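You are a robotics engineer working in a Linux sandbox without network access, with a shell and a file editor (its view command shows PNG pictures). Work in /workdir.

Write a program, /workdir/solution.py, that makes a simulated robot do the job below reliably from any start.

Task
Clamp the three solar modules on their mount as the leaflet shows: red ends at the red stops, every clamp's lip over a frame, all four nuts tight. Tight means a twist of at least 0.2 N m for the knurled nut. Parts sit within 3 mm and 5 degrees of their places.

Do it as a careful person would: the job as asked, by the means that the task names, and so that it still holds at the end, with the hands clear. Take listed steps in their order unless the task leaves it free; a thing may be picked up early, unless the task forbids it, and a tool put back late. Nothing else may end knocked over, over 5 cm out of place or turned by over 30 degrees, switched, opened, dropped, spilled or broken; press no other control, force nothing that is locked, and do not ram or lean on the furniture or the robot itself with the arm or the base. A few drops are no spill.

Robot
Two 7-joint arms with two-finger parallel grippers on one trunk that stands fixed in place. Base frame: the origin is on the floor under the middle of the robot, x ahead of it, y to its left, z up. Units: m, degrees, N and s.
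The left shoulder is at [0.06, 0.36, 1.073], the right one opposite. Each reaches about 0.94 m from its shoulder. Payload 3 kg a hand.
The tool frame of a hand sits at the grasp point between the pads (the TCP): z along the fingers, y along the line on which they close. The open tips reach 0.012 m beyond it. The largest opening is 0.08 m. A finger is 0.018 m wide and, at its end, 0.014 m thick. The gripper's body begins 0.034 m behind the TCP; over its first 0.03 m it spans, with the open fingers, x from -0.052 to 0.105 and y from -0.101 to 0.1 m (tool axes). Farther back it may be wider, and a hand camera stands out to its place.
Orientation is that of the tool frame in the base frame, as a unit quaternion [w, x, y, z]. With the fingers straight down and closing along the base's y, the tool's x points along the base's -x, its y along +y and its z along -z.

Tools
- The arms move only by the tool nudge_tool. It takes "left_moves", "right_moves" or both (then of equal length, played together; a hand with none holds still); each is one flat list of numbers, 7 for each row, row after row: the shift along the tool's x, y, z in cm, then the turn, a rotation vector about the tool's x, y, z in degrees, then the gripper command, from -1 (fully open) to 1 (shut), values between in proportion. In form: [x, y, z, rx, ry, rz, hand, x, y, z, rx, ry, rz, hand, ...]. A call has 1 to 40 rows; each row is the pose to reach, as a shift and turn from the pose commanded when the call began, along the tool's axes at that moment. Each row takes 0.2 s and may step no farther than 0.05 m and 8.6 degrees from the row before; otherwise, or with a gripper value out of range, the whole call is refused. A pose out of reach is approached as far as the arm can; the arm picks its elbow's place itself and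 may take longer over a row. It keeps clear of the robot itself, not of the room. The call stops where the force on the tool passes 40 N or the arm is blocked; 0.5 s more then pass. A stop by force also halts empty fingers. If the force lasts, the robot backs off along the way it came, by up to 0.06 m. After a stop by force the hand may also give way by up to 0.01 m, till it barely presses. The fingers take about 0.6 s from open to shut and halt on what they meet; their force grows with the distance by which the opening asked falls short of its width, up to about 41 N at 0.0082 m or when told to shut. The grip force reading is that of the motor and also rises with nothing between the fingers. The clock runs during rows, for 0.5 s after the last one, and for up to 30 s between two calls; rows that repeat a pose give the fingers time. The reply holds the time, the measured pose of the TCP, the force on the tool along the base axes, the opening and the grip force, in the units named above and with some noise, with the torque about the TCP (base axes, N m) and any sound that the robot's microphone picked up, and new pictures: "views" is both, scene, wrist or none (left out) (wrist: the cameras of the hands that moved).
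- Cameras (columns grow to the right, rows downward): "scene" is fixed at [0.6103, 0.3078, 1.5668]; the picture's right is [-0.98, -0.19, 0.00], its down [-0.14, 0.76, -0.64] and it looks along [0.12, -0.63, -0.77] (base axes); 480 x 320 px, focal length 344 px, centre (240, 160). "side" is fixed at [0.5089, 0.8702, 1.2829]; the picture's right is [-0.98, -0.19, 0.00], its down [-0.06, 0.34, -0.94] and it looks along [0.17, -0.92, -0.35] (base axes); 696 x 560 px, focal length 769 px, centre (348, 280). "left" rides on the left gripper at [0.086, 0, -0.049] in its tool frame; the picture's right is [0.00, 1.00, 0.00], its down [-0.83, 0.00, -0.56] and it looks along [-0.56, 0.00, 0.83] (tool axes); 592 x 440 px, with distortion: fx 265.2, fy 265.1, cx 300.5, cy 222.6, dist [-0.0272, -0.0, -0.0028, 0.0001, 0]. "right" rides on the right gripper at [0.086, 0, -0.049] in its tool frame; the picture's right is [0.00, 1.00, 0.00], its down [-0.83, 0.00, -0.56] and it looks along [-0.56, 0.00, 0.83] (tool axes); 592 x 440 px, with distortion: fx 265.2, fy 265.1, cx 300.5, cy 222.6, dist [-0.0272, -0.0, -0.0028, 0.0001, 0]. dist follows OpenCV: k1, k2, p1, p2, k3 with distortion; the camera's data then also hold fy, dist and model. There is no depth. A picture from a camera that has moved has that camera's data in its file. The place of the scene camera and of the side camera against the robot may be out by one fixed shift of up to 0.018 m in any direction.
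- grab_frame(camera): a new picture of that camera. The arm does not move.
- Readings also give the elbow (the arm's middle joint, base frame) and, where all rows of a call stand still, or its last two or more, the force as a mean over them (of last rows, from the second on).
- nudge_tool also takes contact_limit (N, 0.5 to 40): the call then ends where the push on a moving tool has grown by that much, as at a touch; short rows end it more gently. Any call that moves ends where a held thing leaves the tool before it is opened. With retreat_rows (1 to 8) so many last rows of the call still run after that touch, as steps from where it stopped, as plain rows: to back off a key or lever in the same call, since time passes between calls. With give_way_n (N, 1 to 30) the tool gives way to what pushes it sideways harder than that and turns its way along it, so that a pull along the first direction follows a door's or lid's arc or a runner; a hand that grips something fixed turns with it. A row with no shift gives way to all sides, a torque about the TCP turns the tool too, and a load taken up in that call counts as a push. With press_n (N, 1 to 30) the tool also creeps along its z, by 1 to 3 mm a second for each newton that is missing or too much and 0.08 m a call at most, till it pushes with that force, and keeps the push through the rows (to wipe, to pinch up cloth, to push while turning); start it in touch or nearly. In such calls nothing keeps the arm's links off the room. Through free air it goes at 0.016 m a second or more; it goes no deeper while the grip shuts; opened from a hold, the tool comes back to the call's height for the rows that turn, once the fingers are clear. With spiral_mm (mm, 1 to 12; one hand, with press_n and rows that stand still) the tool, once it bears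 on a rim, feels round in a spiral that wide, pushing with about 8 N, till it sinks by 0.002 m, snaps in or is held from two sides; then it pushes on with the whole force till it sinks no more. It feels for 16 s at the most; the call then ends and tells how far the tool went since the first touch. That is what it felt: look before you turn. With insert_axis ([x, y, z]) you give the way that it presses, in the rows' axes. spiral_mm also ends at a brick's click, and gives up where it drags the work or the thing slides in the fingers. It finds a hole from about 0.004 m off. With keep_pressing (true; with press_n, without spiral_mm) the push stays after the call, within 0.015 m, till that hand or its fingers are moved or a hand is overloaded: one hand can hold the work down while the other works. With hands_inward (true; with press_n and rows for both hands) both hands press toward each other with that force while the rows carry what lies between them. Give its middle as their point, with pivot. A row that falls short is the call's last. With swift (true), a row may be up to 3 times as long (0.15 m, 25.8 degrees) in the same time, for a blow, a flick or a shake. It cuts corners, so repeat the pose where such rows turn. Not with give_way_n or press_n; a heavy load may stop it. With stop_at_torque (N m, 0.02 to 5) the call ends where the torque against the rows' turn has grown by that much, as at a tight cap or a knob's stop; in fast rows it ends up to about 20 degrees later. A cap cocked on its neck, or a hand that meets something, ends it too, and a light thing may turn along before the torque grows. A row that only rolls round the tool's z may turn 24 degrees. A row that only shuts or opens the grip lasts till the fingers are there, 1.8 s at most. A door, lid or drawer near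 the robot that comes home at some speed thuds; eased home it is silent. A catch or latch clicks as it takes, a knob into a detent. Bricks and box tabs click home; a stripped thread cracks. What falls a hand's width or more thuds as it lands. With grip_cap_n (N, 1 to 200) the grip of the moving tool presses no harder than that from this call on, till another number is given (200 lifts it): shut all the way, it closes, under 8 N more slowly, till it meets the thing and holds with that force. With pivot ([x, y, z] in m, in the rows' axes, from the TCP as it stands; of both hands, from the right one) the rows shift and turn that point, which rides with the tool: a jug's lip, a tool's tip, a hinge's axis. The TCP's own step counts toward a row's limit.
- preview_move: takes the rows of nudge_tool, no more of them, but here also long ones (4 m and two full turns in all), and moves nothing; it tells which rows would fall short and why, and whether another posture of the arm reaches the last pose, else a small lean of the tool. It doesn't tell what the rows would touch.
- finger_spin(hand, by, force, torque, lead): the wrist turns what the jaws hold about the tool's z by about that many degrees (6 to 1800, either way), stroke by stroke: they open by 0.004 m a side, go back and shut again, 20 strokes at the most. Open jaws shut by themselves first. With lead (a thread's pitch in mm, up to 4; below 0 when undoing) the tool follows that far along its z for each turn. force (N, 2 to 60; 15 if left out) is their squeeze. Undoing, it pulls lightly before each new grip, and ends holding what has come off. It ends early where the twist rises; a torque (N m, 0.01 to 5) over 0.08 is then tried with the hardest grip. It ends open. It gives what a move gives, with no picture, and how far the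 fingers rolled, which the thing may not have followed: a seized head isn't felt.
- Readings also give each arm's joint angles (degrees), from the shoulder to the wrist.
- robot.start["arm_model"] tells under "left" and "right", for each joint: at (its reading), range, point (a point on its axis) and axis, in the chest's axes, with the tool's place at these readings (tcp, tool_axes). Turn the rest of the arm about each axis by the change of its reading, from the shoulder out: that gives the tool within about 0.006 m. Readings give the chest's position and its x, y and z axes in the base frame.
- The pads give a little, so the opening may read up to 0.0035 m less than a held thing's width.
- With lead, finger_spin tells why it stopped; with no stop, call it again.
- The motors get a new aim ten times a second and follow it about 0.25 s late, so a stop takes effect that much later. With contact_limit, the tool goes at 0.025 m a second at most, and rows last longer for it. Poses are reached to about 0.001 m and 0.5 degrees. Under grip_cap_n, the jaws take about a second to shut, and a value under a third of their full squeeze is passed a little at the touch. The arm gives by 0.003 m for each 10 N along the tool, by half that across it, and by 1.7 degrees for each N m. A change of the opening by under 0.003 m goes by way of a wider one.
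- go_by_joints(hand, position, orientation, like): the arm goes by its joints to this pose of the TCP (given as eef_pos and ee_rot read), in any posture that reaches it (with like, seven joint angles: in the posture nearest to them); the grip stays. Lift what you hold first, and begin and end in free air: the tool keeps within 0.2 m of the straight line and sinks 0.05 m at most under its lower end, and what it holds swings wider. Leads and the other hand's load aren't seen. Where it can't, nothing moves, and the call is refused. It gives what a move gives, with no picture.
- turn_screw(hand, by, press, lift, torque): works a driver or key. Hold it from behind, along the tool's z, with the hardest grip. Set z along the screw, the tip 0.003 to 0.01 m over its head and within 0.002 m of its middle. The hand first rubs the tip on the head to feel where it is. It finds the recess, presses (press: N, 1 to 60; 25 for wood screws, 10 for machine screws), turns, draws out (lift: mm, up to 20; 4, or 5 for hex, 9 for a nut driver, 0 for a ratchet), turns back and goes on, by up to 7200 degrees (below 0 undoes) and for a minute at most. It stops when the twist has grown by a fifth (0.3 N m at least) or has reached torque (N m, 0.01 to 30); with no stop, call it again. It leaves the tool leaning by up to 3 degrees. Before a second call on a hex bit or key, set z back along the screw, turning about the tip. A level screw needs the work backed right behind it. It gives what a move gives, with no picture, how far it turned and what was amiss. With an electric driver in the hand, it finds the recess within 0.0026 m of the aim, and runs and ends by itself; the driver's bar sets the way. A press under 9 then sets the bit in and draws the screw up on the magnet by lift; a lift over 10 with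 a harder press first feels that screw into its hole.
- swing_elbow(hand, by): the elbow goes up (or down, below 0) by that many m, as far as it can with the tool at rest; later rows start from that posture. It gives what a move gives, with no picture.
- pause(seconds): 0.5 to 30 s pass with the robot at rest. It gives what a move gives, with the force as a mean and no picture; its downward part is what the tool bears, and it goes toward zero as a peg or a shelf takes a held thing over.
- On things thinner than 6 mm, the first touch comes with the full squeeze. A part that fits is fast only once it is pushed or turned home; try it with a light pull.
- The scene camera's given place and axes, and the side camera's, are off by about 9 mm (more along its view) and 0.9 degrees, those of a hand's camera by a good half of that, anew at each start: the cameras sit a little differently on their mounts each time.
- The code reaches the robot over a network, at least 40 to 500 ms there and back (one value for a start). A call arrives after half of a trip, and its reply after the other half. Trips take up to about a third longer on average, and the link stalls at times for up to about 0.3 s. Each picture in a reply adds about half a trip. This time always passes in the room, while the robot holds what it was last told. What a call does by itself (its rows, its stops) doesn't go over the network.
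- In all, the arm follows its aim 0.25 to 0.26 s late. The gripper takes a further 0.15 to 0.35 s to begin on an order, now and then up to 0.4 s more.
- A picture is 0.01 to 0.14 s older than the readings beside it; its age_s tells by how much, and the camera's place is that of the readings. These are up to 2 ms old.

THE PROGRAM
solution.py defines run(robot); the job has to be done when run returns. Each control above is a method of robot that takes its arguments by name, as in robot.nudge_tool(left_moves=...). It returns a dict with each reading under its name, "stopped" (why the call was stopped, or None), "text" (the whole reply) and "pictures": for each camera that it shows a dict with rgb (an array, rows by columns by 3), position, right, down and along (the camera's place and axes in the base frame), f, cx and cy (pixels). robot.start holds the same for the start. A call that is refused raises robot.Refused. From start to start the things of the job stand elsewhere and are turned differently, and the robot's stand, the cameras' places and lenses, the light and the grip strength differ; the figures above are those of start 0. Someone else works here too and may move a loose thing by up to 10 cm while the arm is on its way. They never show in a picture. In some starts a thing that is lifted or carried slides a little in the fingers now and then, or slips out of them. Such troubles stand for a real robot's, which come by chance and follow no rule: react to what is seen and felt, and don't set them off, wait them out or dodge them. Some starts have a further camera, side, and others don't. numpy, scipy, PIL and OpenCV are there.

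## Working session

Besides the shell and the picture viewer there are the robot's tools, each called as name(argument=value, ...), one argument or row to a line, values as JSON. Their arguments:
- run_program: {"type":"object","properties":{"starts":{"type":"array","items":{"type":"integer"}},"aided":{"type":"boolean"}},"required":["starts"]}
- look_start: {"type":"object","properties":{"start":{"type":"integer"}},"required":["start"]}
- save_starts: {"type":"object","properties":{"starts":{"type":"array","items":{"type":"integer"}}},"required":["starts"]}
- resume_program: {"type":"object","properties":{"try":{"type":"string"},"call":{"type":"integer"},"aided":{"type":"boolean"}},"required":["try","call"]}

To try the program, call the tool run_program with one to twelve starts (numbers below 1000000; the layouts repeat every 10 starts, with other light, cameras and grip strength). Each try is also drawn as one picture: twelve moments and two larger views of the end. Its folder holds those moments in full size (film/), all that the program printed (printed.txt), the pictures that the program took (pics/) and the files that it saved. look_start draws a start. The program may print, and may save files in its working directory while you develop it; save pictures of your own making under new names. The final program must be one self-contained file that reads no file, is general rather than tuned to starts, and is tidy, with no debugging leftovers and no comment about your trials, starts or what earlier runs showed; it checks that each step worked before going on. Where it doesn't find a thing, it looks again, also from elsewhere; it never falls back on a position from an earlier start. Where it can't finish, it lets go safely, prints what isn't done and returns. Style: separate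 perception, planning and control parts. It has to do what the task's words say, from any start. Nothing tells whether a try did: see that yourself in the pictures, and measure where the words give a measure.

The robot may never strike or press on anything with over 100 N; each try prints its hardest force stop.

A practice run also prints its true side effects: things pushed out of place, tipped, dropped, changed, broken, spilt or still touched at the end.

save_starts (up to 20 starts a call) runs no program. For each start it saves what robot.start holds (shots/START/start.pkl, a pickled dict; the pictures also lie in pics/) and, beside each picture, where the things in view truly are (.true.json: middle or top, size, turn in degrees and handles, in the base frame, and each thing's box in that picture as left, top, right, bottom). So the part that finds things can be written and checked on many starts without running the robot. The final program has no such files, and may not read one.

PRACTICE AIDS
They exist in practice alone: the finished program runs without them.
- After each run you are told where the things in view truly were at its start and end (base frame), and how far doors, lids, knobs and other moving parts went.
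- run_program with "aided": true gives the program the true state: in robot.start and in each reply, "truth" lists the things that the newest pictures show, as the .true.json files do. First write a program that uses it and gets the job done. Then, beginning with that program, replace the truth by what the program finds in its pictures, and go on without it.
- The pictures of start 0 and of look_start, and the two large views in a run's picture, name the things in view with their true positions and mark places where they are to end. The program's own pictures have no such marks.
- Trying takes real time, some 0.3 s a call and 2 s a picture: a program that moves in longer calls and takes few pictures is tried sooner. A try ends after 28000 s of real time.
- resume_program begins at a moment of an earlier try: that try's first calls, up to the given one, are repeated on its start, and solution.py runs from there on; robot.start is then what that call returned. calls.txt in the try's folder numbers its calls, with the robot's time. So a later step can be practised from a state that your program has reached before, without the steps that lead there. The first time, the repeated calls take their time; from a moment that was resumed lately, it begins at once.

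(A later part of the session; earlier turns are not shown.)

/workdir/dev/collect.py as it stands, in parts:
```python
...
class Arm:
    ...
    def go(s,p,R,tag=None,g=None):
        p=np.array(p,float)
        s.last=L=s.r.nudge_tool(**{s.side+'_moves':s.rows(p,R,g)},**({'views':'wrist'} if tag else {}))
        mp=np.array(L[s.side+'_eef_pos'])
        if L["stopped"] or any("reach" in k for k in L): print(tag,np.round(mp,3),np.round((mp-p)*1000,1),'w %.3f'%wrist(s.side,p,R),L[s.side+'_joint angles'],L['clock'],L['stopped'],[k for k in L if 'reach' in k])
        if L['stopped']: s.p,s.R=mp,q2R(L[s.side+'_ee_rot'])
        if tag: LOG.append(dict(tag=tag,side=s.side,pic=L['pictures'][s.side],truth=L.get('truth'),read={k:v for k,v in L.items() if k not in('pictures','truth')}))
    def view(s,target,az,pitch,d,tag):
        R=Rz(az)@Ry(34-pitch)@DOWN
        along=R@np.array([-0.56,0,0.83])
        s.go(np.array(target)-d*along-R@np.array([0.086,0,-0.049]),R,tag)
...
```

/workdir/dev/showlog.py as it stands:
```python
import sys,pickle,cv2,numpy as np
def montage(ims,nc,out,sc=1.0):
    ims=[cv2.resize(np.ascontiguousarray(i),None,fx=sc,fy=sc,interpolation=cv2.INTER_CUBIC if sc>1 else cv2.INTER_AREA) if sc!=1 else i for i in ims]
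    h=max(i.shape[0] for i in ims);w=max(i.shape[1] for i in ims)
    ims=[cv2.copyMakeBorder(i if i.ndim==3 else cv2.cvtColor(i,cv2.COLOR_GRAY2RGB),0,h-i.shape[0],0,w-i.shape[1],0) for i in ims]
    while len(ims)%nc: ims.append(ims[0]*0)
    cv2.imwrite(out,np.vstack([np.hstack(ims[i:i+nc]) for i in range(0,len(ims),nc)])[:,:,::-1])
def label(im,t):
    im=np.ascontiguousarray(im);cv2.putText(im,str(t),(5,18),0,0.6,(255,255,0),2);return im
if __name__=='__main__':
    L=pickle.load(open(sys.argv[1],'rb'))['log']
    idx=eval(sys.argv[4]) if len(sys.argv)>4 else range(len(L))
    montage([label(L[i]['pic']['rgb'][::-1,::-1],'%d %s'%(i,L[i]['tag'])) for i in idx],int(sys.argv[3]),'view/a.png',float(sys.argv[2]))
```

View /workdir/view/a.png

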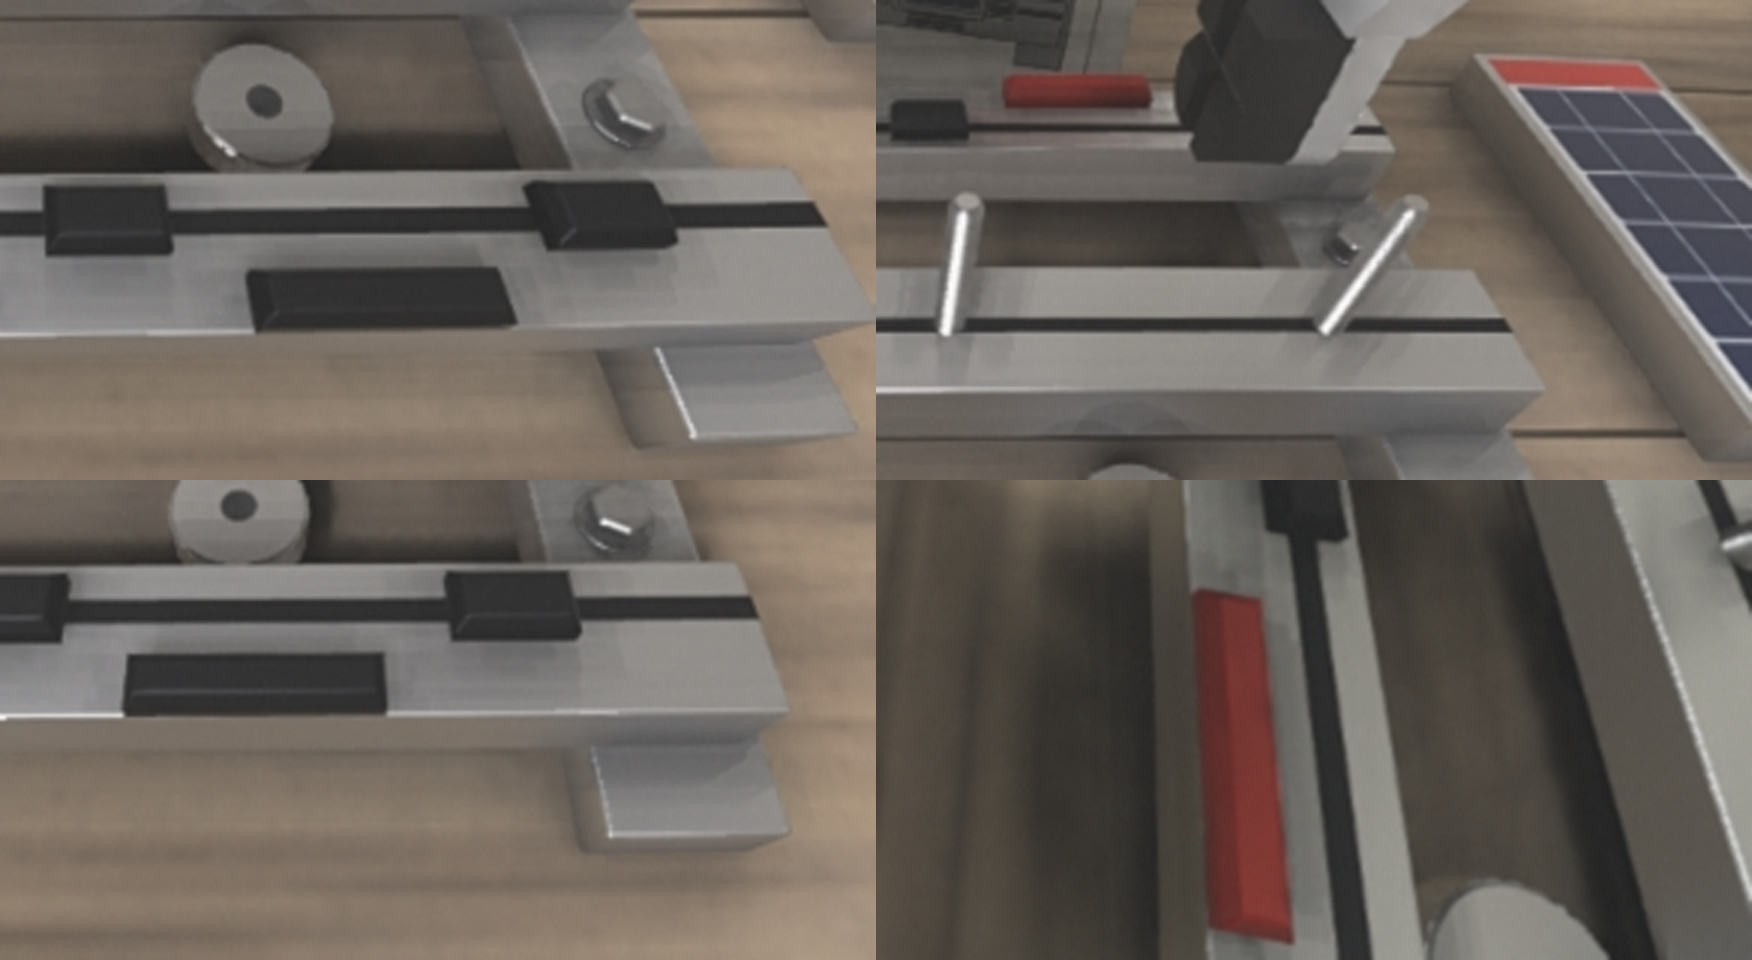

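```bash
mkdir -p /workdir/src; cd /workdir; cat > src/a_head.py <<'E'
"""Clamps three solar modules on their mount.

The file has four parts:
  geometry    poses, convex solids and the measures of the kit and of the hand
  perception  finds the mount, the room and the parts in the hand cameras' pictures
  planning    chooses grasps, free spots and carrying heights
  control     moves the arms, feels each step home and checks it
Lengths are in metres and angles in degrees.
"""
import itertools
from dataclasses import dataclass

import cv2
import numpy as np
from scipy.spatial import ConvexHull
from scipy.spatial.transform import Rotation

# ============================================================================
# Geometry
# ============================================================================

UP = np.array([0.0, 0.0, 1.0])
FINGERS_DOWN = np.diag([-1.0, 1.0, -1.0])


def rotation(vector):
    return Rotation.from_rotvec(vector, degrees=True).as_matrix()


def rotation_vector(matrix):
    return Rotation.from_matrix(matrix).as_rotvec(degrees=True)


def about_x(angle):
    return rotation([angle, 0, 0])


def about_y(angle):
    return rotation([0, angle, 0])


def about_z(angle):
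    return rotation([0, 0, angle])


def unit(vectors):
    return vectors / np.maximum(np.linalg.norm(vectors, axis=-1, keepdims=True), 1e-12)


def wrap(angle, period=360):
    return (angle + period / 2) % period - period / 2


class Pose:
    """A rigid frame: its origin p and its axes, the columns of R."""

    def __init__(self, p=(0, 0, 0), R=np.eye(3)):
        self.p = np.array(p, float)
        self.R = np.array(R, float)

    def __matmul__(self, other):
        return Pose(self.place(other.p), self.R @ other.R)

    def inverse(self):
        return Pose(-self.R.T @ self.p, self.R.T)

    def place(self, points):
        return np.asarray(points, float) @ self.R.T + self.p

    def local(self, points):
        return (np.asarray(points, float) - self.p) @ self.R

    def shifted(self, shift):
        return Pose(self.p + shift, self.R)

    def raised(self, height):
        return self.shifted(height * UP)

    def nudged(self, step):
        """Shifted by step[:3] and turned about its origin by step[3:], in the parent's axes."""
        return Pose(self.p + step[:3], rotation(step[3:]) @ self.R)

    @property
    def yaw(self):
        return np.degrees(np.arctan2(self.R[1, 0], self.R[0, 0]))

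    @property
    def tilt(self):
        return np.degrees(np.arccos(np.clip(self.R[2, 2], -1, 1)))


class Solid:
    """A convex body."""

    def __init__(self, corners):
        self.corners = np.array(corners, float)
        self.hull = ConvexHull(self.corners)
        self.planes = np.unique(self.hull.equations.round(7), axis=0)

    def distance(self, points):
        """How far points lie outside its farthest face; below 0 inside."""
        return (points @ self.planes[:, :3].T + self.planes[:, 3]).max(-1)

    def hides(self, points, eye, grown=-0.0001):
        at_point = points @ self.planes[:, :3].T + self.planes[:, 3] - grown
        rate = self.planes[:, :3] @ eye + self.planes[:, 3] - grown - at_point
        crossing = -at_point / np.where(np.abs(rate) < 1e-12, 1e-12, rate)
        enter = np.where(rate < 0, crossing, 0).max(1)
        leave = np.where(rate >= 0, crossing, 1).min(1)
        return np.maximum(enter, 0) < np.minimum(leave, 1)

    def edges(self):
        """Each edge: its ends and the outward normals of the two faces that meet in it."""
        normals = self.hull.equations[:, :3]
        for i, face in enumerate(self.hull.simplices):
            for k, j in enumerate(self.hull.neighbors[i]):
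                if j > i and normals[i] @ normals[j] < 0.9999:
                    start, end = self.corners[np.delete(face, k)]
                    yield start, end, normals[i], normals[j]


def corners(x, y, z):
    return np.array(list(itertools.product(x, y, z)), float)


def span(middle, width):
    return middle - width / 2, middle + width / 2


def box(x, y, z):
    return Solid(corners(x, y, z))


def ring(radius, z, sides=24, middle=(0, 0)):
    angles = np.arange(sides) * 2 * np.pi / sides
    return np.c_[middle[0] + radius * np.cos(angles), middle[1] + radius * np.sin(angles), np.full(sides, z)]


def disc(radius, z, sides=24, middle=(0, 0)):
    return Solid(np.vstack([ring(radius, level, sides, middle) for level in z]))


def rectangle(x, y, z):
    return np.array([[x[0], y[0], z], [x[1], y[0], z], [x[1], y[1], z], [x[0], y[1], z]])


DARK, EITHER, BRIGHT = -1, 0, 1


class Shape:
    """Solids, with the points along their edges and markings at which a picture shows a step.

    Each point has a tangent, the normals of the two faces that meet there, the direction into each
    face, the shade expected on the inner side and a weight. Creases show between two visible faces;
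    other edges show only in the outline.
    """

    def __init__(self, spacing):
        self.spacing = spacing
        self.solids = []
        self.rows = []

    def add_line(self, start, end, normals, inwards, shade, crease, weight):
        length = np.linalg.norm(end - start)
        count = max(1, round(length / self.spacing))
        for share in (np.arange(count) + 0.5) / count:
            self.rows.append(np.r_[start + share * (end - start), (end - start) / length, normals[0], normals[1],
                                   inwards[0], inwards[1], shade, crease, weight])

    def add_solid(self, solid, shade=EITHER, top=1.0, rest=1.0, top_creases=True):
        """The edges of its top face weigh `top`, the others `rest`."""
        self.solids.append(solid)
        highest = solid.corners[:, 2].max()
        for start, end, *normals in solid.edges():
            normals.sort(key=lambda normal: -normal[2])
            on_top = min(start[2], end[2]) > highest - 1e-6
            inwards = [np.cross(normal, unit(end - start)) for normal in normals]
            inwards = [way * -np.sign(way @ other) for way, other in zip(inwards, normals[::-1])]
            weight = top if on_top else rest
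            if weight and np.linalg.norm(end - start) > 0.0008:
                self.add_line(start, end, normals, inwards, shade, on_top and top_creases, weight)

    def add_mark(self, outline, shade, weight=1.0, sides=None, normal=UP):
        """A flat patch whose inside has this shade; `sides` picks some of its sides."""
        middle = outline.mean(0)
        for i in sides or range(len(outline)):
            start, end = outline[i], outline[(i + 1) % len(outline)]
            inward = np.cross(normal, unit(end - start))
            inward *= np.sign(inward @ (middle - start))
            self.add_line(start, end, [normal] * 2, [inward] * 2, shade, True, weight)

    def seen_from(self, eye):
        """Points, tangents, inward directions, shades and weights of the edges that show from the eye."""
        rows = np.array(self.rows)
        sight = unit(eye - rows[:, :3])
        first = np.sum(sight * rows[:, 6:9], 1) > 0
        second = np.sum(sight * rows[:, 9:12], 1) > 0
        rows[~first, 12:15] = rows[~first, 15:18]
        rows = rows[(first != second) | (first & second & (rows[:, 19] > 0))]
        beyond = rows[:, :3] - 0.0004 * rows[:, 12:15] + 0.0002 * unit(eye - rows[:, :3])
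        hidden = np.zeros(len(rows), bool)
        for solid in self.solids:
            hidden |= solid.hides(rows[:, :3], eye)
        rows = rows[~hidden]
        return rows[:, :3], rows[:, 3:6], rows[:, 12:15], rows[:, 18], rows[:, 20]
E
cat > dev/common.py <<'E'
import sys,glob,pickle,time,os
sys.path.insert(0,'/workdir/dev')
from showlog import montage,label
def load(parts=None):
    ns={'__name__':'sol'}
    import types
    m=types.ModuleType('sol');sys.modules['sol']=m
    for f in sorted(glob.glob('/workdir/src/[a-z]_*.py')):
        if parts and os.path.basename(f)[0] not in parts: continue
        exec(compile(open(f).read(),f,'exec'),m.__dict__)
    return m
LOGS=sorted(glob.glob('/workdir/runs/01[34]*/log.pkl'))
E
python - <<'E'
import sys;sys.path.insert(0,'dev')
from common import *
import numpy as np
L=pickle.load(open('runs/013_start8/log.pkl','rb'))['log']
r=lambda i:L[i]['pic']['rgb'][::-1,::-1]
c=lambda f:pickle.load(open(f,'rb'))['pic']['rgb'][::-1,::-1]
import cv2
def g(im): return (255*(im/255.)**0.6).astype(np.uint8)
montage([r(10)[170:260,240:340],r(11)[170:260,240:340],g(r(12)[165:255,235:335]),g(r(13)[290:380,95:195]),r(13)[170:260,235:335],r(13)[160:250,50:150],g(r(11)[220:310,85:185]),r(11)[310:400,185:285],g(c('runs/003_start0/i.pkl')[115:205,245:345]),c('runs/003_start0/i.pkl')[100:190,10:110],c('runs/003_start0/h.pkl')[140:230,70:170],r(15)[220:310,220:320]],4,'view/a.png',4.4)
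E
```

```text
(no output)
```

View /workdir/view/a.png

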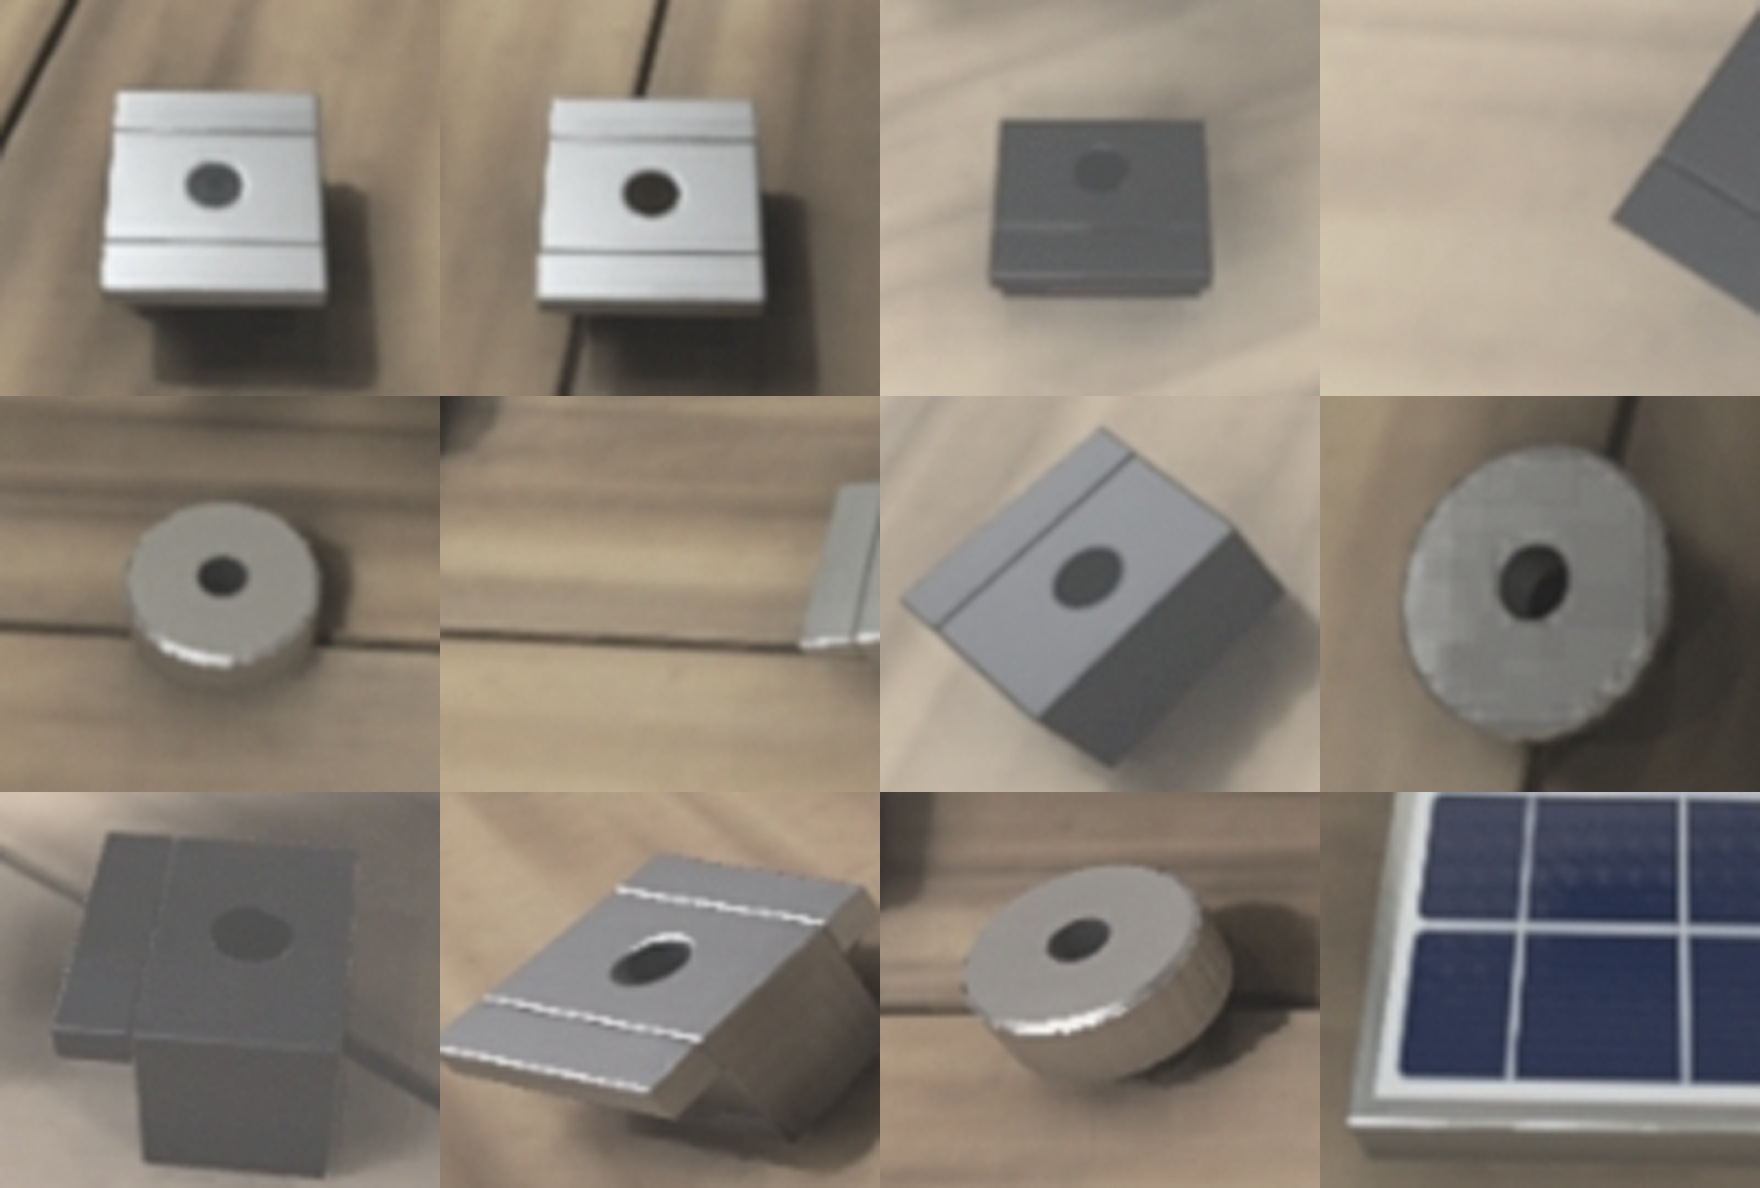

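```bash
cd /workdir; python - <<'E'
import re
s=open('src/a_head.py').read()
s=s.replace("        beyond = rows[:, :3] - 0.0004 * rows[:, 12:15] + 0.0002 * unit(eye - rows[:, :3])\n","")
s=s.replace("        rows = np.array(self.rows)\n","        rows = self.table\n")
s=s.replace("    def seen_from(self, eye):","    @cached_property\n    def table(self):\n        return np.array(self.rows)\n\n    def seen_from(self, eye):")
s=s.replace("from dataclasses import dataclass\n","from dataclasses import dataclass\nfrom functools import cached_property\n")
open('src/a_head.py','w').write(s)
E
cat > src/b_models.py <<'E'


# The mount. Its frame lies in the middle of the rails' top, with y along the rails.
DIM = dict(pitch=0.075, line_x=0.062, line_w=0.0035, line_z=0.0002, rail_l=0.298, mid_w=0.032, out_a=0.055, out_b=0.078,
           sp_x=0.062, sp_w=0.010, sp_l=0.018, sp_h=0.004, sp_c=0.002, st_x=0.0745, st_w=0.007, st_l=0.036, st_h=0.005, st_c=0.002)
RAIL_HEIGHT = 0.030
STUD_HEIGHT = 0.031


def block(x, y, height, bevel):
    top = corners((x[0] + bevel, x[1] - bevel), (y[0] + bevel, y[1] - bevel), [height])
    return Solid(np.vstack([corners(x, y, (0, height - bevel)), top]))


def mount_shape(D=DIM):
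    shape = Shape(0.004)
    length = span(0, D['rail_l'])
    studs = D['pitch'] * np.array([-1.5, -0.5, 0.5, 1.5])
    for side, rail in ((-1, (-D['out_b'], -D['out_a'])), (0, span(0, D['mid_w'])), (1, (D['out_a'], D['out_b']))):
        shape.add_solid(box(rail, length, (-0.016, 0)), top=0.3, rest=0)
        ends = np.r_[length[0], np.ravel([span(y, 0.022 if side else 0.012) for y in studs]), length[1]]
        for piece in ends.reshape(-1, 2):
            shape.add_mark(rectangle(span(side * D['line_x'], D['line_w']), piece, D['line_z']), DARK, sides=(1, 3))
    shape.spacing = 0.002
    for side in (-1, 1):
        for y in studs:
            shape.add_solid(block(span(side * D['sp_x'], D['sp_w']), span(y, D['sp_l']), D['sp_h'], D['sp_c']), DARK, top_creases=False)
        for y in D['pitch'] * np.array([-1, 0, 1]):
            shape.add_solid(block(span(side * D['st_x'], D['st_w']), span(y, D['st_l']), D['st_h'], D['st_c']), DARK, top_creases=False)
    shape.solids += [disc(0.0028, (0, STUD_HEIGHT), 8, (0, y)) for y in studs]
    shape.solids += [box(span(0, 0.182), span(y, 0.026), (-RAIL_HEIGHT, -0.016)) for y in (-0.141, 0.141)]
    return shape


MOUNT = mount_shape()


def finger_solids(opening):
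    """The two fingers in the tool frame."""
    solids = []
    for side in (-1, 1):
        levels = [corners(span(0, width), side * (opening / 2 + np.array(y)), [z]) for z, width, y in (
            (0.012, 0.018, (0, 0.013)), (-0.006, 0.019, (0, 0.016)), (-0.020, 0.021, (0.006, 0.026)),
            (-0.040, 0.024, (0.0, 0.030)))]
        solids += [Solid(np.vstack(pair)) for pair in zip(levels, levels[1:])]
    return solids
E
cat > src/c_view.py <<'E'


# ============================================================================
# Perception
# ============================================================================

class Camera:
    """A hand camera's error on its mount: a shift and a turn in its own axes."""

    def __init__(self):
        self.error = np.zeros(6)


def sample(image, pixels):
    flat = np.ascontiguousarray(pixels.reshape(-1, 2), np.float32)
    count = len(flat)
    grid = np.zeros((count // 1024 + 1, 1024, 2), np.float32)
    grid.reshape(-1, 2)[:count] = flat
    values = cv2.remap(image, grid, None, cv2.INTER_LINEAR, borderMode=cv2.BORDER_REPLICATE)
    return values.reshape((-1,) + image.shape[2:])[:count].reshape(pixels.shape[:-1] + image.shape[2:])


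class View:
    """One picture of a hand camera, with the tool's pose and opening at that moment."""

    def __init__(self, picture, camera, tool, opening):
        self.rgb = np.asarray(picture["rgb"], np.float32)
        self.camera, self.tool, self.opening = camera, tool, opening
        self.focal = np.array([picture["f"], picture.get("fy", picture["f"])])
        self.centre = np.array([picture["cx"], picture["cy"]])
        self.distortion = np.array(picture.get("dist", np.zeros(5)), float)
        axes = np.array([picture["right"], picture["down"], picture["along"]], float).T
        self.nominal = Pose(picture["position"], Rotation.from_matrix(axes).as_matrix())
        self.size = np.array(self.rgb.shape[1::-1])
        self.fingers = finger_solids(opening)

    @property
    def pose(self):
        return self.nominal @ Pose().nudged(self.camera.error)

    def project(self, points):
        """Pixels of points in the base frame; far outside the picture for those that are not in front."""
        local = self.pose.local(points)
        depth = np.maximum(local[..., 2], 1e-3)
        x, y = local[..., 0] / depth, local[..., 1] / depth
        k1, k2, p1, p2, k3 = self.distortion
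        r2 = np.minimum(x * x + y * y, 3.0)
        radial = 1 + r2 * (k1 + r2 * (k2 + r2 * k3))
        bent = np.stack([x * radial + 2 * p1 * x * y + p2 * (r2 + 2 * x * x),
                         y * radial + 2 * p2 * x * y + p1 * (r2 + 2 * y * y)], -1)
        return np.clip(bent * self.focal + self.centre, -2000, 2000)

    def inside(self, pixels, border=3):
        return np.all((pixels >= border) & (pixels < self.size - border - 1), -1)

    @cached_property
    def tones(self):
        """Brightness and two colour differences, lightly smoothed."""
        red, green, blue = np.moveaxis(self.rgb, -1, 0)
        grey = cv2.GaussianBlur(0.15 * red + 0.7 * green + 0.15 * blue, (0, 0), 0.5)
        return np.dstack([grey, cv2.GaussianBlur(0.9 * (red - blue), (0, 0), 0.8),
                          cv2.GaussianBlur(0.4 * (red - green), (0, 0), 0.8)])


class Outline:
    """The edges of a shape at a pose as one view should show them."""

    def __init__(self, view, shape, pose, screens=()):
        eye = view.pose.p
        points, tangents, inwards, shades, weights = shape.seen_from(pose.local(eye))
        placed = pose.place(points)
        pixels = view.project(placed)
        along = view.project(pose.place(points + 1e-4 * tangents)) - pixels
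        across = unit(along)[:, ::-1] * [1, -1]
        inward = np.sum(across * (view.project(pose.place(points + 1e-4 * inwards)) - pixels), 1)
        keep = view.inside(pixels) & (np.abs(inward) > 1e-6)
        for solid in view.fingers:
            keep &= ~solid.hides(view.tool.local(placed), view.tool.local(eye), 0.001)
        for solids, frame in screens:
            for solid in solids:
                keep &= ~solid.hides(frame.local(placed), frame.local(eye), 0.0003)
        self.view = view
        self.share = weights[keep].sum() / max(weights.sum(), 1e-9)
        self.points, self.pixels, self.shades, self.weights = points[keep], pixels[keep], shades[keep], weights[keep]
        self.normals = (across * np.sign(inward)[:, None])[keep]

    def steps(self, reach, shift=0.0):
        """Offsets along the normals, and how clear a step of the expected shade each point has there."""
        offsets = np.arange(-reach - 1, reach + 1.01, 0.5)
        lines = (self.pixels + shift)[:, None] + offsets[:, None] * self.normals[:, None]
        sideways = (self.normals[:, ::-1] * [1, -1])[:, None]
        tones = sum(sample(self.view.tones, lines + k * sideways) for k in (-1, 0, 1)) / 3
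        rise = tones[:, 2:] - tones[:, :-2]
        level = tones[..., 0].mean(1, keepdims=True) + 25
        signed = np.maximum(rise[..., 0] * self.shades[:, None], 0)
        size = np.where(self.shades[:, None] == EITHER, np.linalg.norm(rise, axis=-1), signed)
        return offsets[1:-1], size / level

    def match(self, reach, shift=0.0):
        """The pixel of the best step near each point, and how clear that step is."""
        offsets, size = self.steps(reach, shift)
        middle = size[:, 1:-1]
        peaks = np.where((middle >= size[:, :-2]) & (middle >= size[:, 2:]), middle, 0)
        best = np.argmax(np.sqrt(peaks) * np.exp(-0.5 * (offsets[1:-1] / reach) ** 2), 1)
        rows = np.arange(len(best))
        before, here, after = (size[rows, best + k] for k in range(3))
        fine = np.clip(0.5 * (before - after) / np.minimum(before - 2 * here + after, -1e-9), -0.5, 0.5)
        offset = offsets[best + 1] + 0.5 * fine
        return self.pixels + shift + offset[:, None] * self.normals, clearness(peaks[rows, best])


def clearness(step, half=0.04):
    return step ** 2 / (step ** 2 + half ** 2)


def robust_fit(misses, weights, sizes, loose, spread):
    """The step that makes the misses (pixels) small; `sizes` are its units, `loose` how far it may well go."""
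    step = np.zeros(len(sizes))
    first = misses(step)
    slopes = np.array([(misses(0.01 * delta) - first) / 0.01 for delta in np.diag(sizes)]).T
    pull = np.diag((np.asarray(sizes) / loose) ** 2)
    for scale in (4, 2, 1, 1, 1):
        trust = weights / (1 + ((first + slopes @ step) / (scale * spread)) ** 2) / spread ** 2
        step = -np.linalg.solve(slopes.T @ (slopes * trust[:, None]) + pull, slopes.T @ (first * trust))
    return step * sizes
E
cat > dev/t_mount0.py <<'E'
from common import *
S=load('abc'); globals().update({k:v for k,v in vars(S).items() if not k.startswith('__')})
def q2R(q): return Rotation.from_quat([q[1],q[2],q[3],q[0]]).as_matrix()
def mkview(l,cam):
    r=l['read'];s=l['side']
    return View(l['pic'],cam,Pose(r[s+'_eef_pos'],q2R(r[s+'_ee_rot'])),r[s+'_opening'])
def draw(v,outs,sc=2,fing=False):
    im=cv2.resize(v.rgb.astype(np.uint8),None,fx=sc,fy=sc,interpolation=cv2.INTER_CUBIC)
    for o in outs:
        for p,s in zip(o.pixels,o.shades):
            x,y=np.round((p+0.5)*sc-0.5).astype(int); cv2.circle(im,(x,y),1 if sc>2 else 0,{-1:(0,255,0),0:(255,255,0),1:(0,255,255)}[int(s)],-1)
    if fing:
        for so in v.fingers:
            h=cv2.convexHull(((v.project(v.tool.place(so.corners))+0.5)*sc).astype(np.int32)); cv2.polylines(im,[h],True,(255,0,255),1)
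    return np.ascontiguousarray(im[::-1,::-1])
if __name__=='__main__':
    L=pickle.load(open('runs/013_start0/log.pkl','rb'))['log']
    cam=Camera(); x=np.load('dev/he0.npy'); cam.error=np.r_[x[:3],np.degrees(x[3:])]
    M=Pose([0.7897,-0.2302,0.770])
    vs=[mkview(L[i],cam) for i in (4,5)]
    montage([draw(v,[Outline(v,MOUNT,M)],3,True) for v in vs][:1],1,'view/a.png')
E
python dev/t_mount0.py
```

```text
(no output)
```

View /workdir/view/a.png

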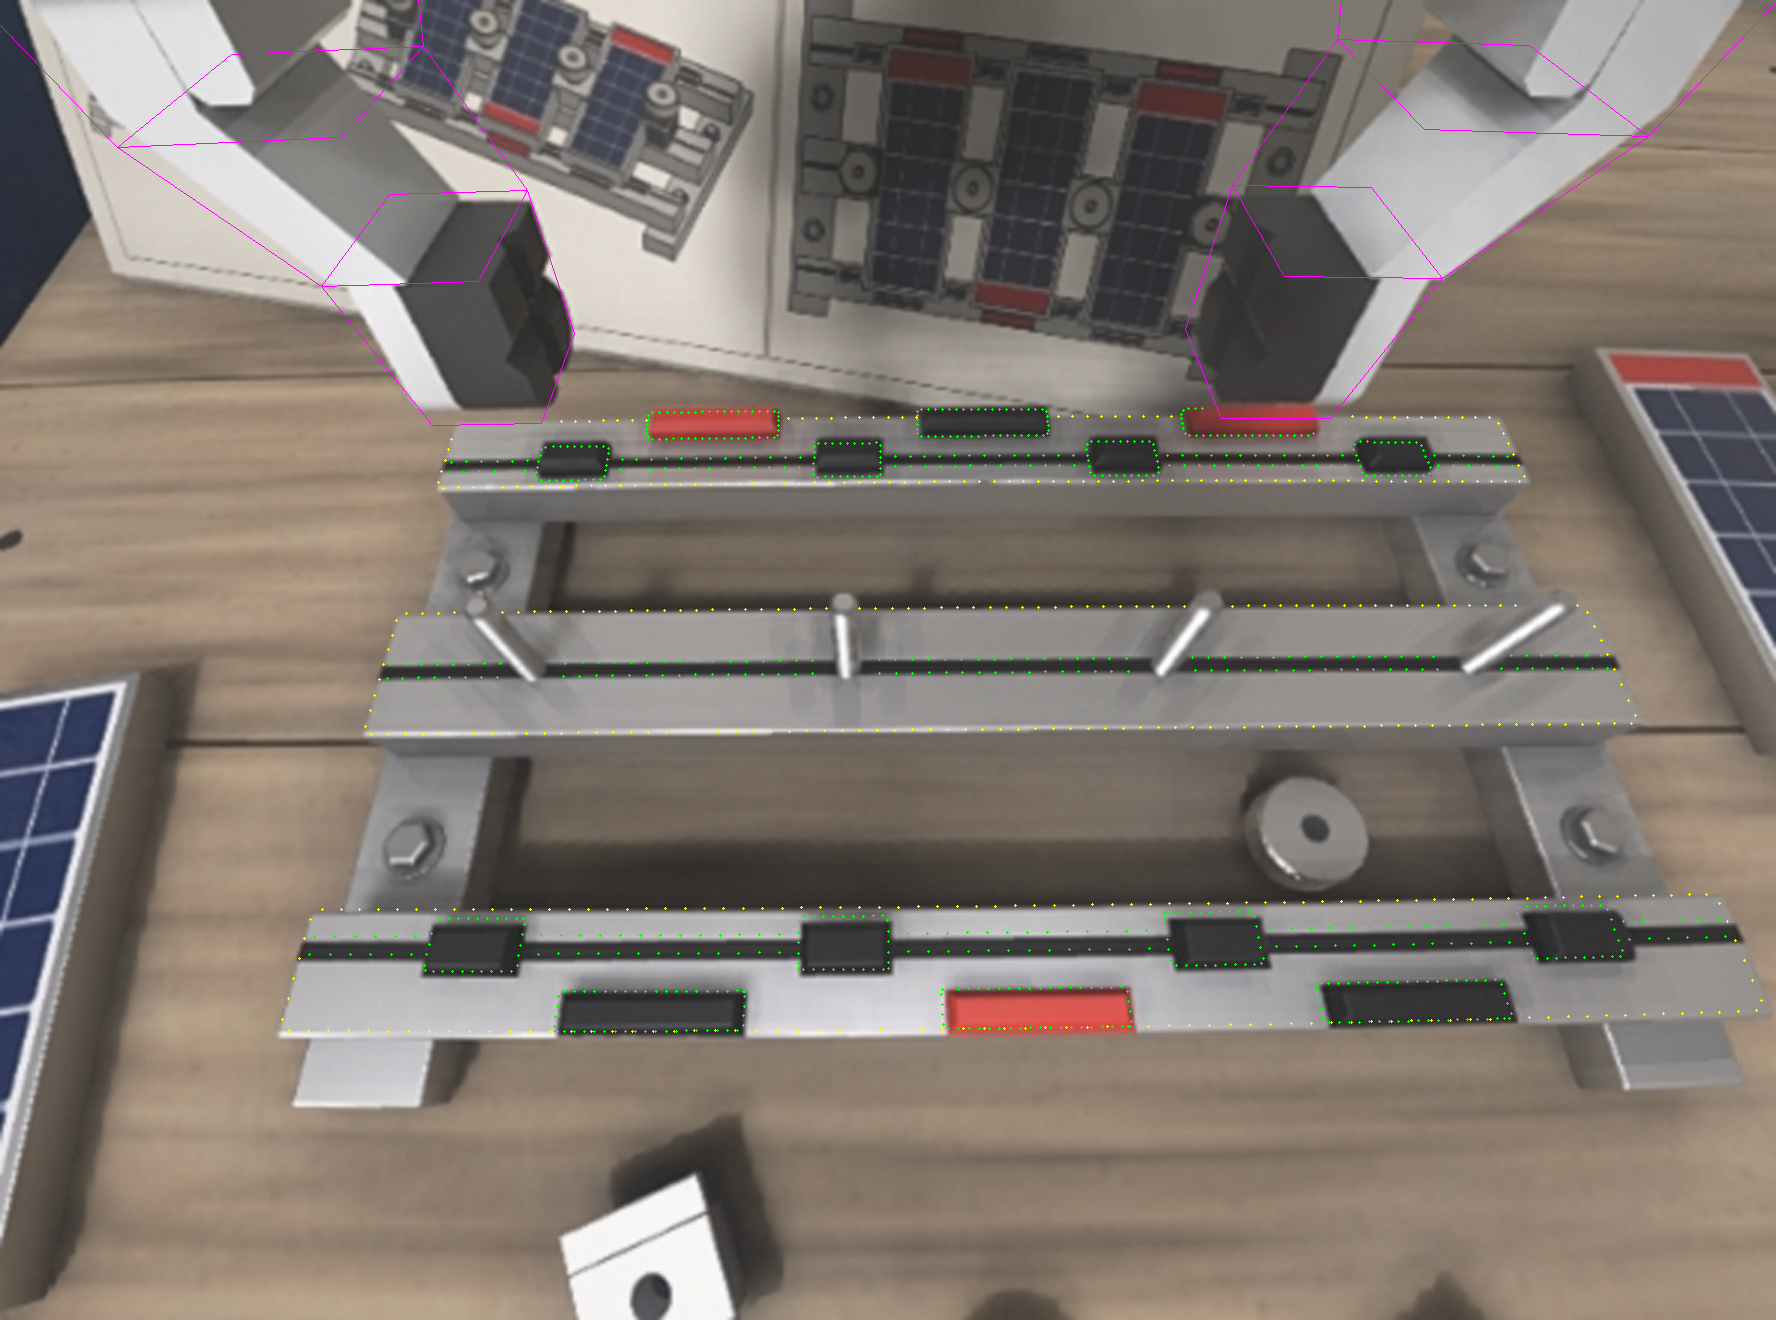

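```bash
cd /workdir; cat >> src/c_view.py <<'E'


class Grid:
    """A level raster in a frame: rows along its x, columns along its y."""

    def __init__(self, frame, x, y, cell):
        self.frame, self.cell = frame, cell
        self.x, self.y = np.arange(*x, cell), np.arange(*y, cell)

    def points(self, z=0.0):
        x, y = np.meshgrid(self.x, self.y, indexing="ij")
        return self.frame.place(np.dstack([x, y, np.full(x.shape, z)]))

    def point(self, row, column, z=0.0):
        return self.frame.place([self.x[0] + row * self.cell, self.y[0] + column * self.cell, z])


def band_pass(image, fine, coarse):
    return cv2.GaussianBlur(image, (0, 0), fine) - cv2.GaussianBlur(image, (0, 0), coarse)


def mount_pattern(yaw, cell):
    """The rails' tops from above: light, with dark lines, spacers and stops."""
    points = Grid(Pose(R=about_z(-yaw)), span(0, 0.2), span(0, 0.32), cell / 2).points()
    x, y = np.abs(points[..., 0]), np.abs(points[..., 1])
    from_slot = np.abs(wrap(y, DIM['pitch']))
    rails = (y < DIM['rail_l'] / 2) & ((x < DIM['mid_w'] / 2) | ((x > DIM['out_a']) & (x < DIM['out_b'])))
    lines = (x < DIM['line_w'] / 2) | (np.abs(x - DIM['line_x']) < DIM['line_w'] / 2)
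    spacers = (np.abs(x - DIM['sp_x']) < DIM['sp_w'] / 2) & (from_slot > (DIM['pitch'] - DIM['sp_l']) / 2)
    stops = (np.abs(x - DIM['st_x']) < DIM['st_w'] / 2) & (from_slot < DIM['st_l'] / 2) & (y < 1.5 * DIM['pitch'])
    pattern = np.where(rails, np.where(lines | spacers | stops, -1, 1), 0.3).astype(np.float32)
    return band_pass(cv2.resize(pattern, None, fx=0.5, fy=0.5, interpolation=cv2.INTER_AREA), 0.7, 5)


def rough_mount(view):
    """Where the mount's pattern matches a wide view best, and how well."""
    cell = 0.002
    grid = Grid(Pose(), (0.5, 1.1), (-0.65, 0.4), cell)
    green = np.log(view.rgb[..., 1] + 20)
    patterns = [(yaw, mount_pattern(yaw, cell)) for yaw in range(-24, 25, 3)]
    best = (-1, None)
    for z in np.arange(0.71, 0.84, 0.012):
        image = band_pass(sample(green, view.project(grid.points(z))), 0.7, 5)
        image += np.random.default_rng(0).normal(0, 0.02, image.shape).astype(np.float32)
        for yaw, pattern in patterns:
            _, score, _, (column, row) = cv2.minMaxLoc(cv2.matchTemplate(image, pattern, cv2.TM_CCOEFF_NORMED))
            if score > best[0]:
                middle = grid.point(row + pattern.shape[0] / 2, column + pattern.shape[1] / 2, z)
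                best = (score, Pose(middle, about_z(yaw)))
    return best[::-1]


def best_shift(outline, reach):
    """The shift in the picture, up to `reach` pixels, that lays an outline best on what is there."""
    offsets, size = outline.steps(1.5 * reach)
    clear = clearness(cv2.blur(size.astype(np.float32), (3, 1)), 0.08) * outline.weights[:, None]
    shifts = np.array(list(itertools.product(np.arange(-reach, reach + 1), repeat=2)), float)
    columns = np.round((shifts @ outline.normals.T - offsets[0]) / 0.5).astype(int)
    return shifts[np.argmax(clear[np.arange(len(clear)), columns].sum(1))]


def misses_of(outlines, matches, pose):
    return np.concatenate([np.sum((outline.view.project(pose.place(outline.points)) - found) * outline.normals, 1)
                           for outline, (found, _) in zip(outlines, matches)])


def weights_of(outlines, matches):
    return np.concatenate([outline.weights * clear for outline, (_, clear) in zip(outlines, matches)])


def calibrate(views, mount, mount_known=False):
    """Fits the error of the views' camera, and the mount's pose unless it is known.

    Returns that pose and the share of the mount's edges that were found in their places.
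    """
    camera = views[0].camera
    sizes = np.array([0.001] * 3 + [0.2] * 3 + [0.001] * 3 + [0.2])
    loose = np.array([0.003] * 3 + [0.3] * 3 + [1e-7 if mount_known else 0.01] * 3 + [1e-5 if mount_known else 2])
    for search, reach in ((18, 4), (8, 3), (0, 3), (0, 2), (0, 2)):
        outlines = [Outline(view, MOUNT, mount) for view in views]
        outlines = [outline for outline in outlines if outline.share > 0.3]
        matches = [outline.match(reach, best_shift(outline, search) if search else 0.0) for outline in outlines]
        error = camera.error

        def misses(step):
            camera.error = error + step[:6]
            return misses_of(outlines, matches, mount.nudged(np.r_[step[6:9], 0, 0, step[9]]))

        step = robust_fit(misses, weights_of(outlines, matches), sizes, loose, 0.15 * reach)
        left = misses(step)
        mount = mount.nudged(np.r_[step[6:9], 0, 0, step[9]])
    return mount, np.sum(weights_of(outlines, matches) * (np.abs(left) < 0.8)) / sum(o.weights.sum() for o in outlines)
E
cat > dev/t_mount1.py <<'E'
from t_mount0 import *
res={}
for f in LOGS:
    L=pickle.load(open(f,'rb'))['log']
    cam=Camera();vs=[mkview(l,cam) for l in L[:10]]
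    t=time.time();M,sc=rough_mount(vs[0]);t1=time.time()-t
    M2,q=calibrate([vs[i] for i in (0,3,4,5,6,8,9)],M)
    print(f[-21:-8],'%.2f'%sc,M.p.round(3),round(M.yaw),'|',M2.p.round(4),round(M2.yaw,2),'%.2f'%q,(cam.error[:3]*1000).round(1),cam.error[3:].round(2),'%.1f %.1f'%(t1,time.time()-t-t1))
    res[f]=(M2.p,M2.R,cam.error)
pickle.dump(res,open('dev/cal.pkl','wb'))
E
python dev/t_mount1.py
```

```text
ns/013_start0 0.66 [ 0.782 -0.234  0.77 ] 0 | [ 0.7896 -0.2305  0.7704] 0.05 0.70 [1.2 1.2 2.2] [-0.75  0.27  0.4 ] 1.8 1.5
ns/013_start1 0.69 [ 0.792 -0.228  0.77 ] 0 | [ 0.7901 -0.2295  0.7708] 0.05 0.68 [-2.4 -1.5 -7.3] [0.02 0.07 0.42] 1.4 1.9
ns/013_start8 0.59 [ 0.79  -0.178  0.77 ] 0 | [ 0.7895 -0.1801  0.7701] 0.13 0.72 [-1.   1.6 -4.2] [-0.05 -0.32 -0.75] 1.8 1.8
ns/014_start2 0.69 [ 0.786 -0.232  0.77 ] 0 | [ 0.7893 -0.2301  0.7697] -0.03 0.69 [-0.1  1.8  1. ] [-0.19  0.21  0.23] 1.8 1.7
s/014_start21 0.64 [ 0.788 -0.23   0.77 ] 0 | [ 0.7896 -0.2303  0.77  ] -0.01 0.67 [-1.4  2.6  6.7] [-0.13  0.29  0.21] 2.1 1.7
ns/014_start3 0.65 [ 0.786 -0.178  0.77 ] 0 | [ 0.7896 -0.1794  0.7709] 0.12 0.69 [0.2 4.7 5.9] [-0.01 -0.16  0.04] 1.7 1.8
s/014_start30 0.68 [ 0.794 -0.236  0.77 ] 0 | [ 0.7899 -0.2304  0.7702] -0.02 0.72 [ 3.5 -4.4 -7.8] [-0.11  0.23  0.25] 1.7 1.4
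ns/014_start4 0.65 [ 0.788 -0.232  0.782] 0 | [ 0.7895 -0.2299  0.7706] 0.01 0.70 [ 3.1 -3.  -1.1] [ 0.43 -0.15  0.25] 1.5 1.4
s/014_start46 0.71 [ 0.79  -0.228  0.77 ] 0 | [ 0.7903 -0.2302  0.7707] 0.08 0.72 [ 3.8 -2.7 -5.1] [-0.43 -0.68  0.06] 1.8 1.7
ns/014_start5 0.74 [ 0.79  -0.224  0.77 ] 0 | [ 0.7898 -0.2294  0.77  ] -0.03 0.72 [-2.9 -2.8  1.3] [-0.47 -0.22 -0.07] 2.0 1.4
s/014_start58 0.61 [ 0.786 -0.186  0.77 ] 0 | [ 0.7899 -0.1798  0.7696] 0.01 0.69 [2.6 2.7 5.4] [-0.01  0.58  0.74] 1.7 1.8
ns/014_start6 0.65 [ 0.79  -0.232  0.77 ] 0 | [ 0.7907 -0.2292  0.771 ] -0.03 0.69 [ 2.1 -1.5 -4. ] [-0.3   0.01  0.25] 1.8 1.9
s/014_start69 0.69 [ 0.786 -0.232  0.77 ] 0 | [ 0.7895 -0.2297  0.7713] 0.12 0.72 [ 2.5  2.5 -6.3] [-0.18  0.04  0.02] 1.5 1.5
ns/014_start7 0.67 [ 0.794 -0.232  0.77 ] 0 | [ 0.7893 -0.2292  0.7699] 0.06 0.68 [ 4.5 -2.1 -0.7] [ 0.15 -0.17 -0.03] 1.7 1.4
ns/014_start9 0.68 [ 0.786 -0.228  0.77 ] 0 | [ 0.7897 -0.2299  0.7705] -0.04 0.72 [ 2.   0.5 -4.1] [-0.44 -0.52  0.04] 1.4 1.2
```

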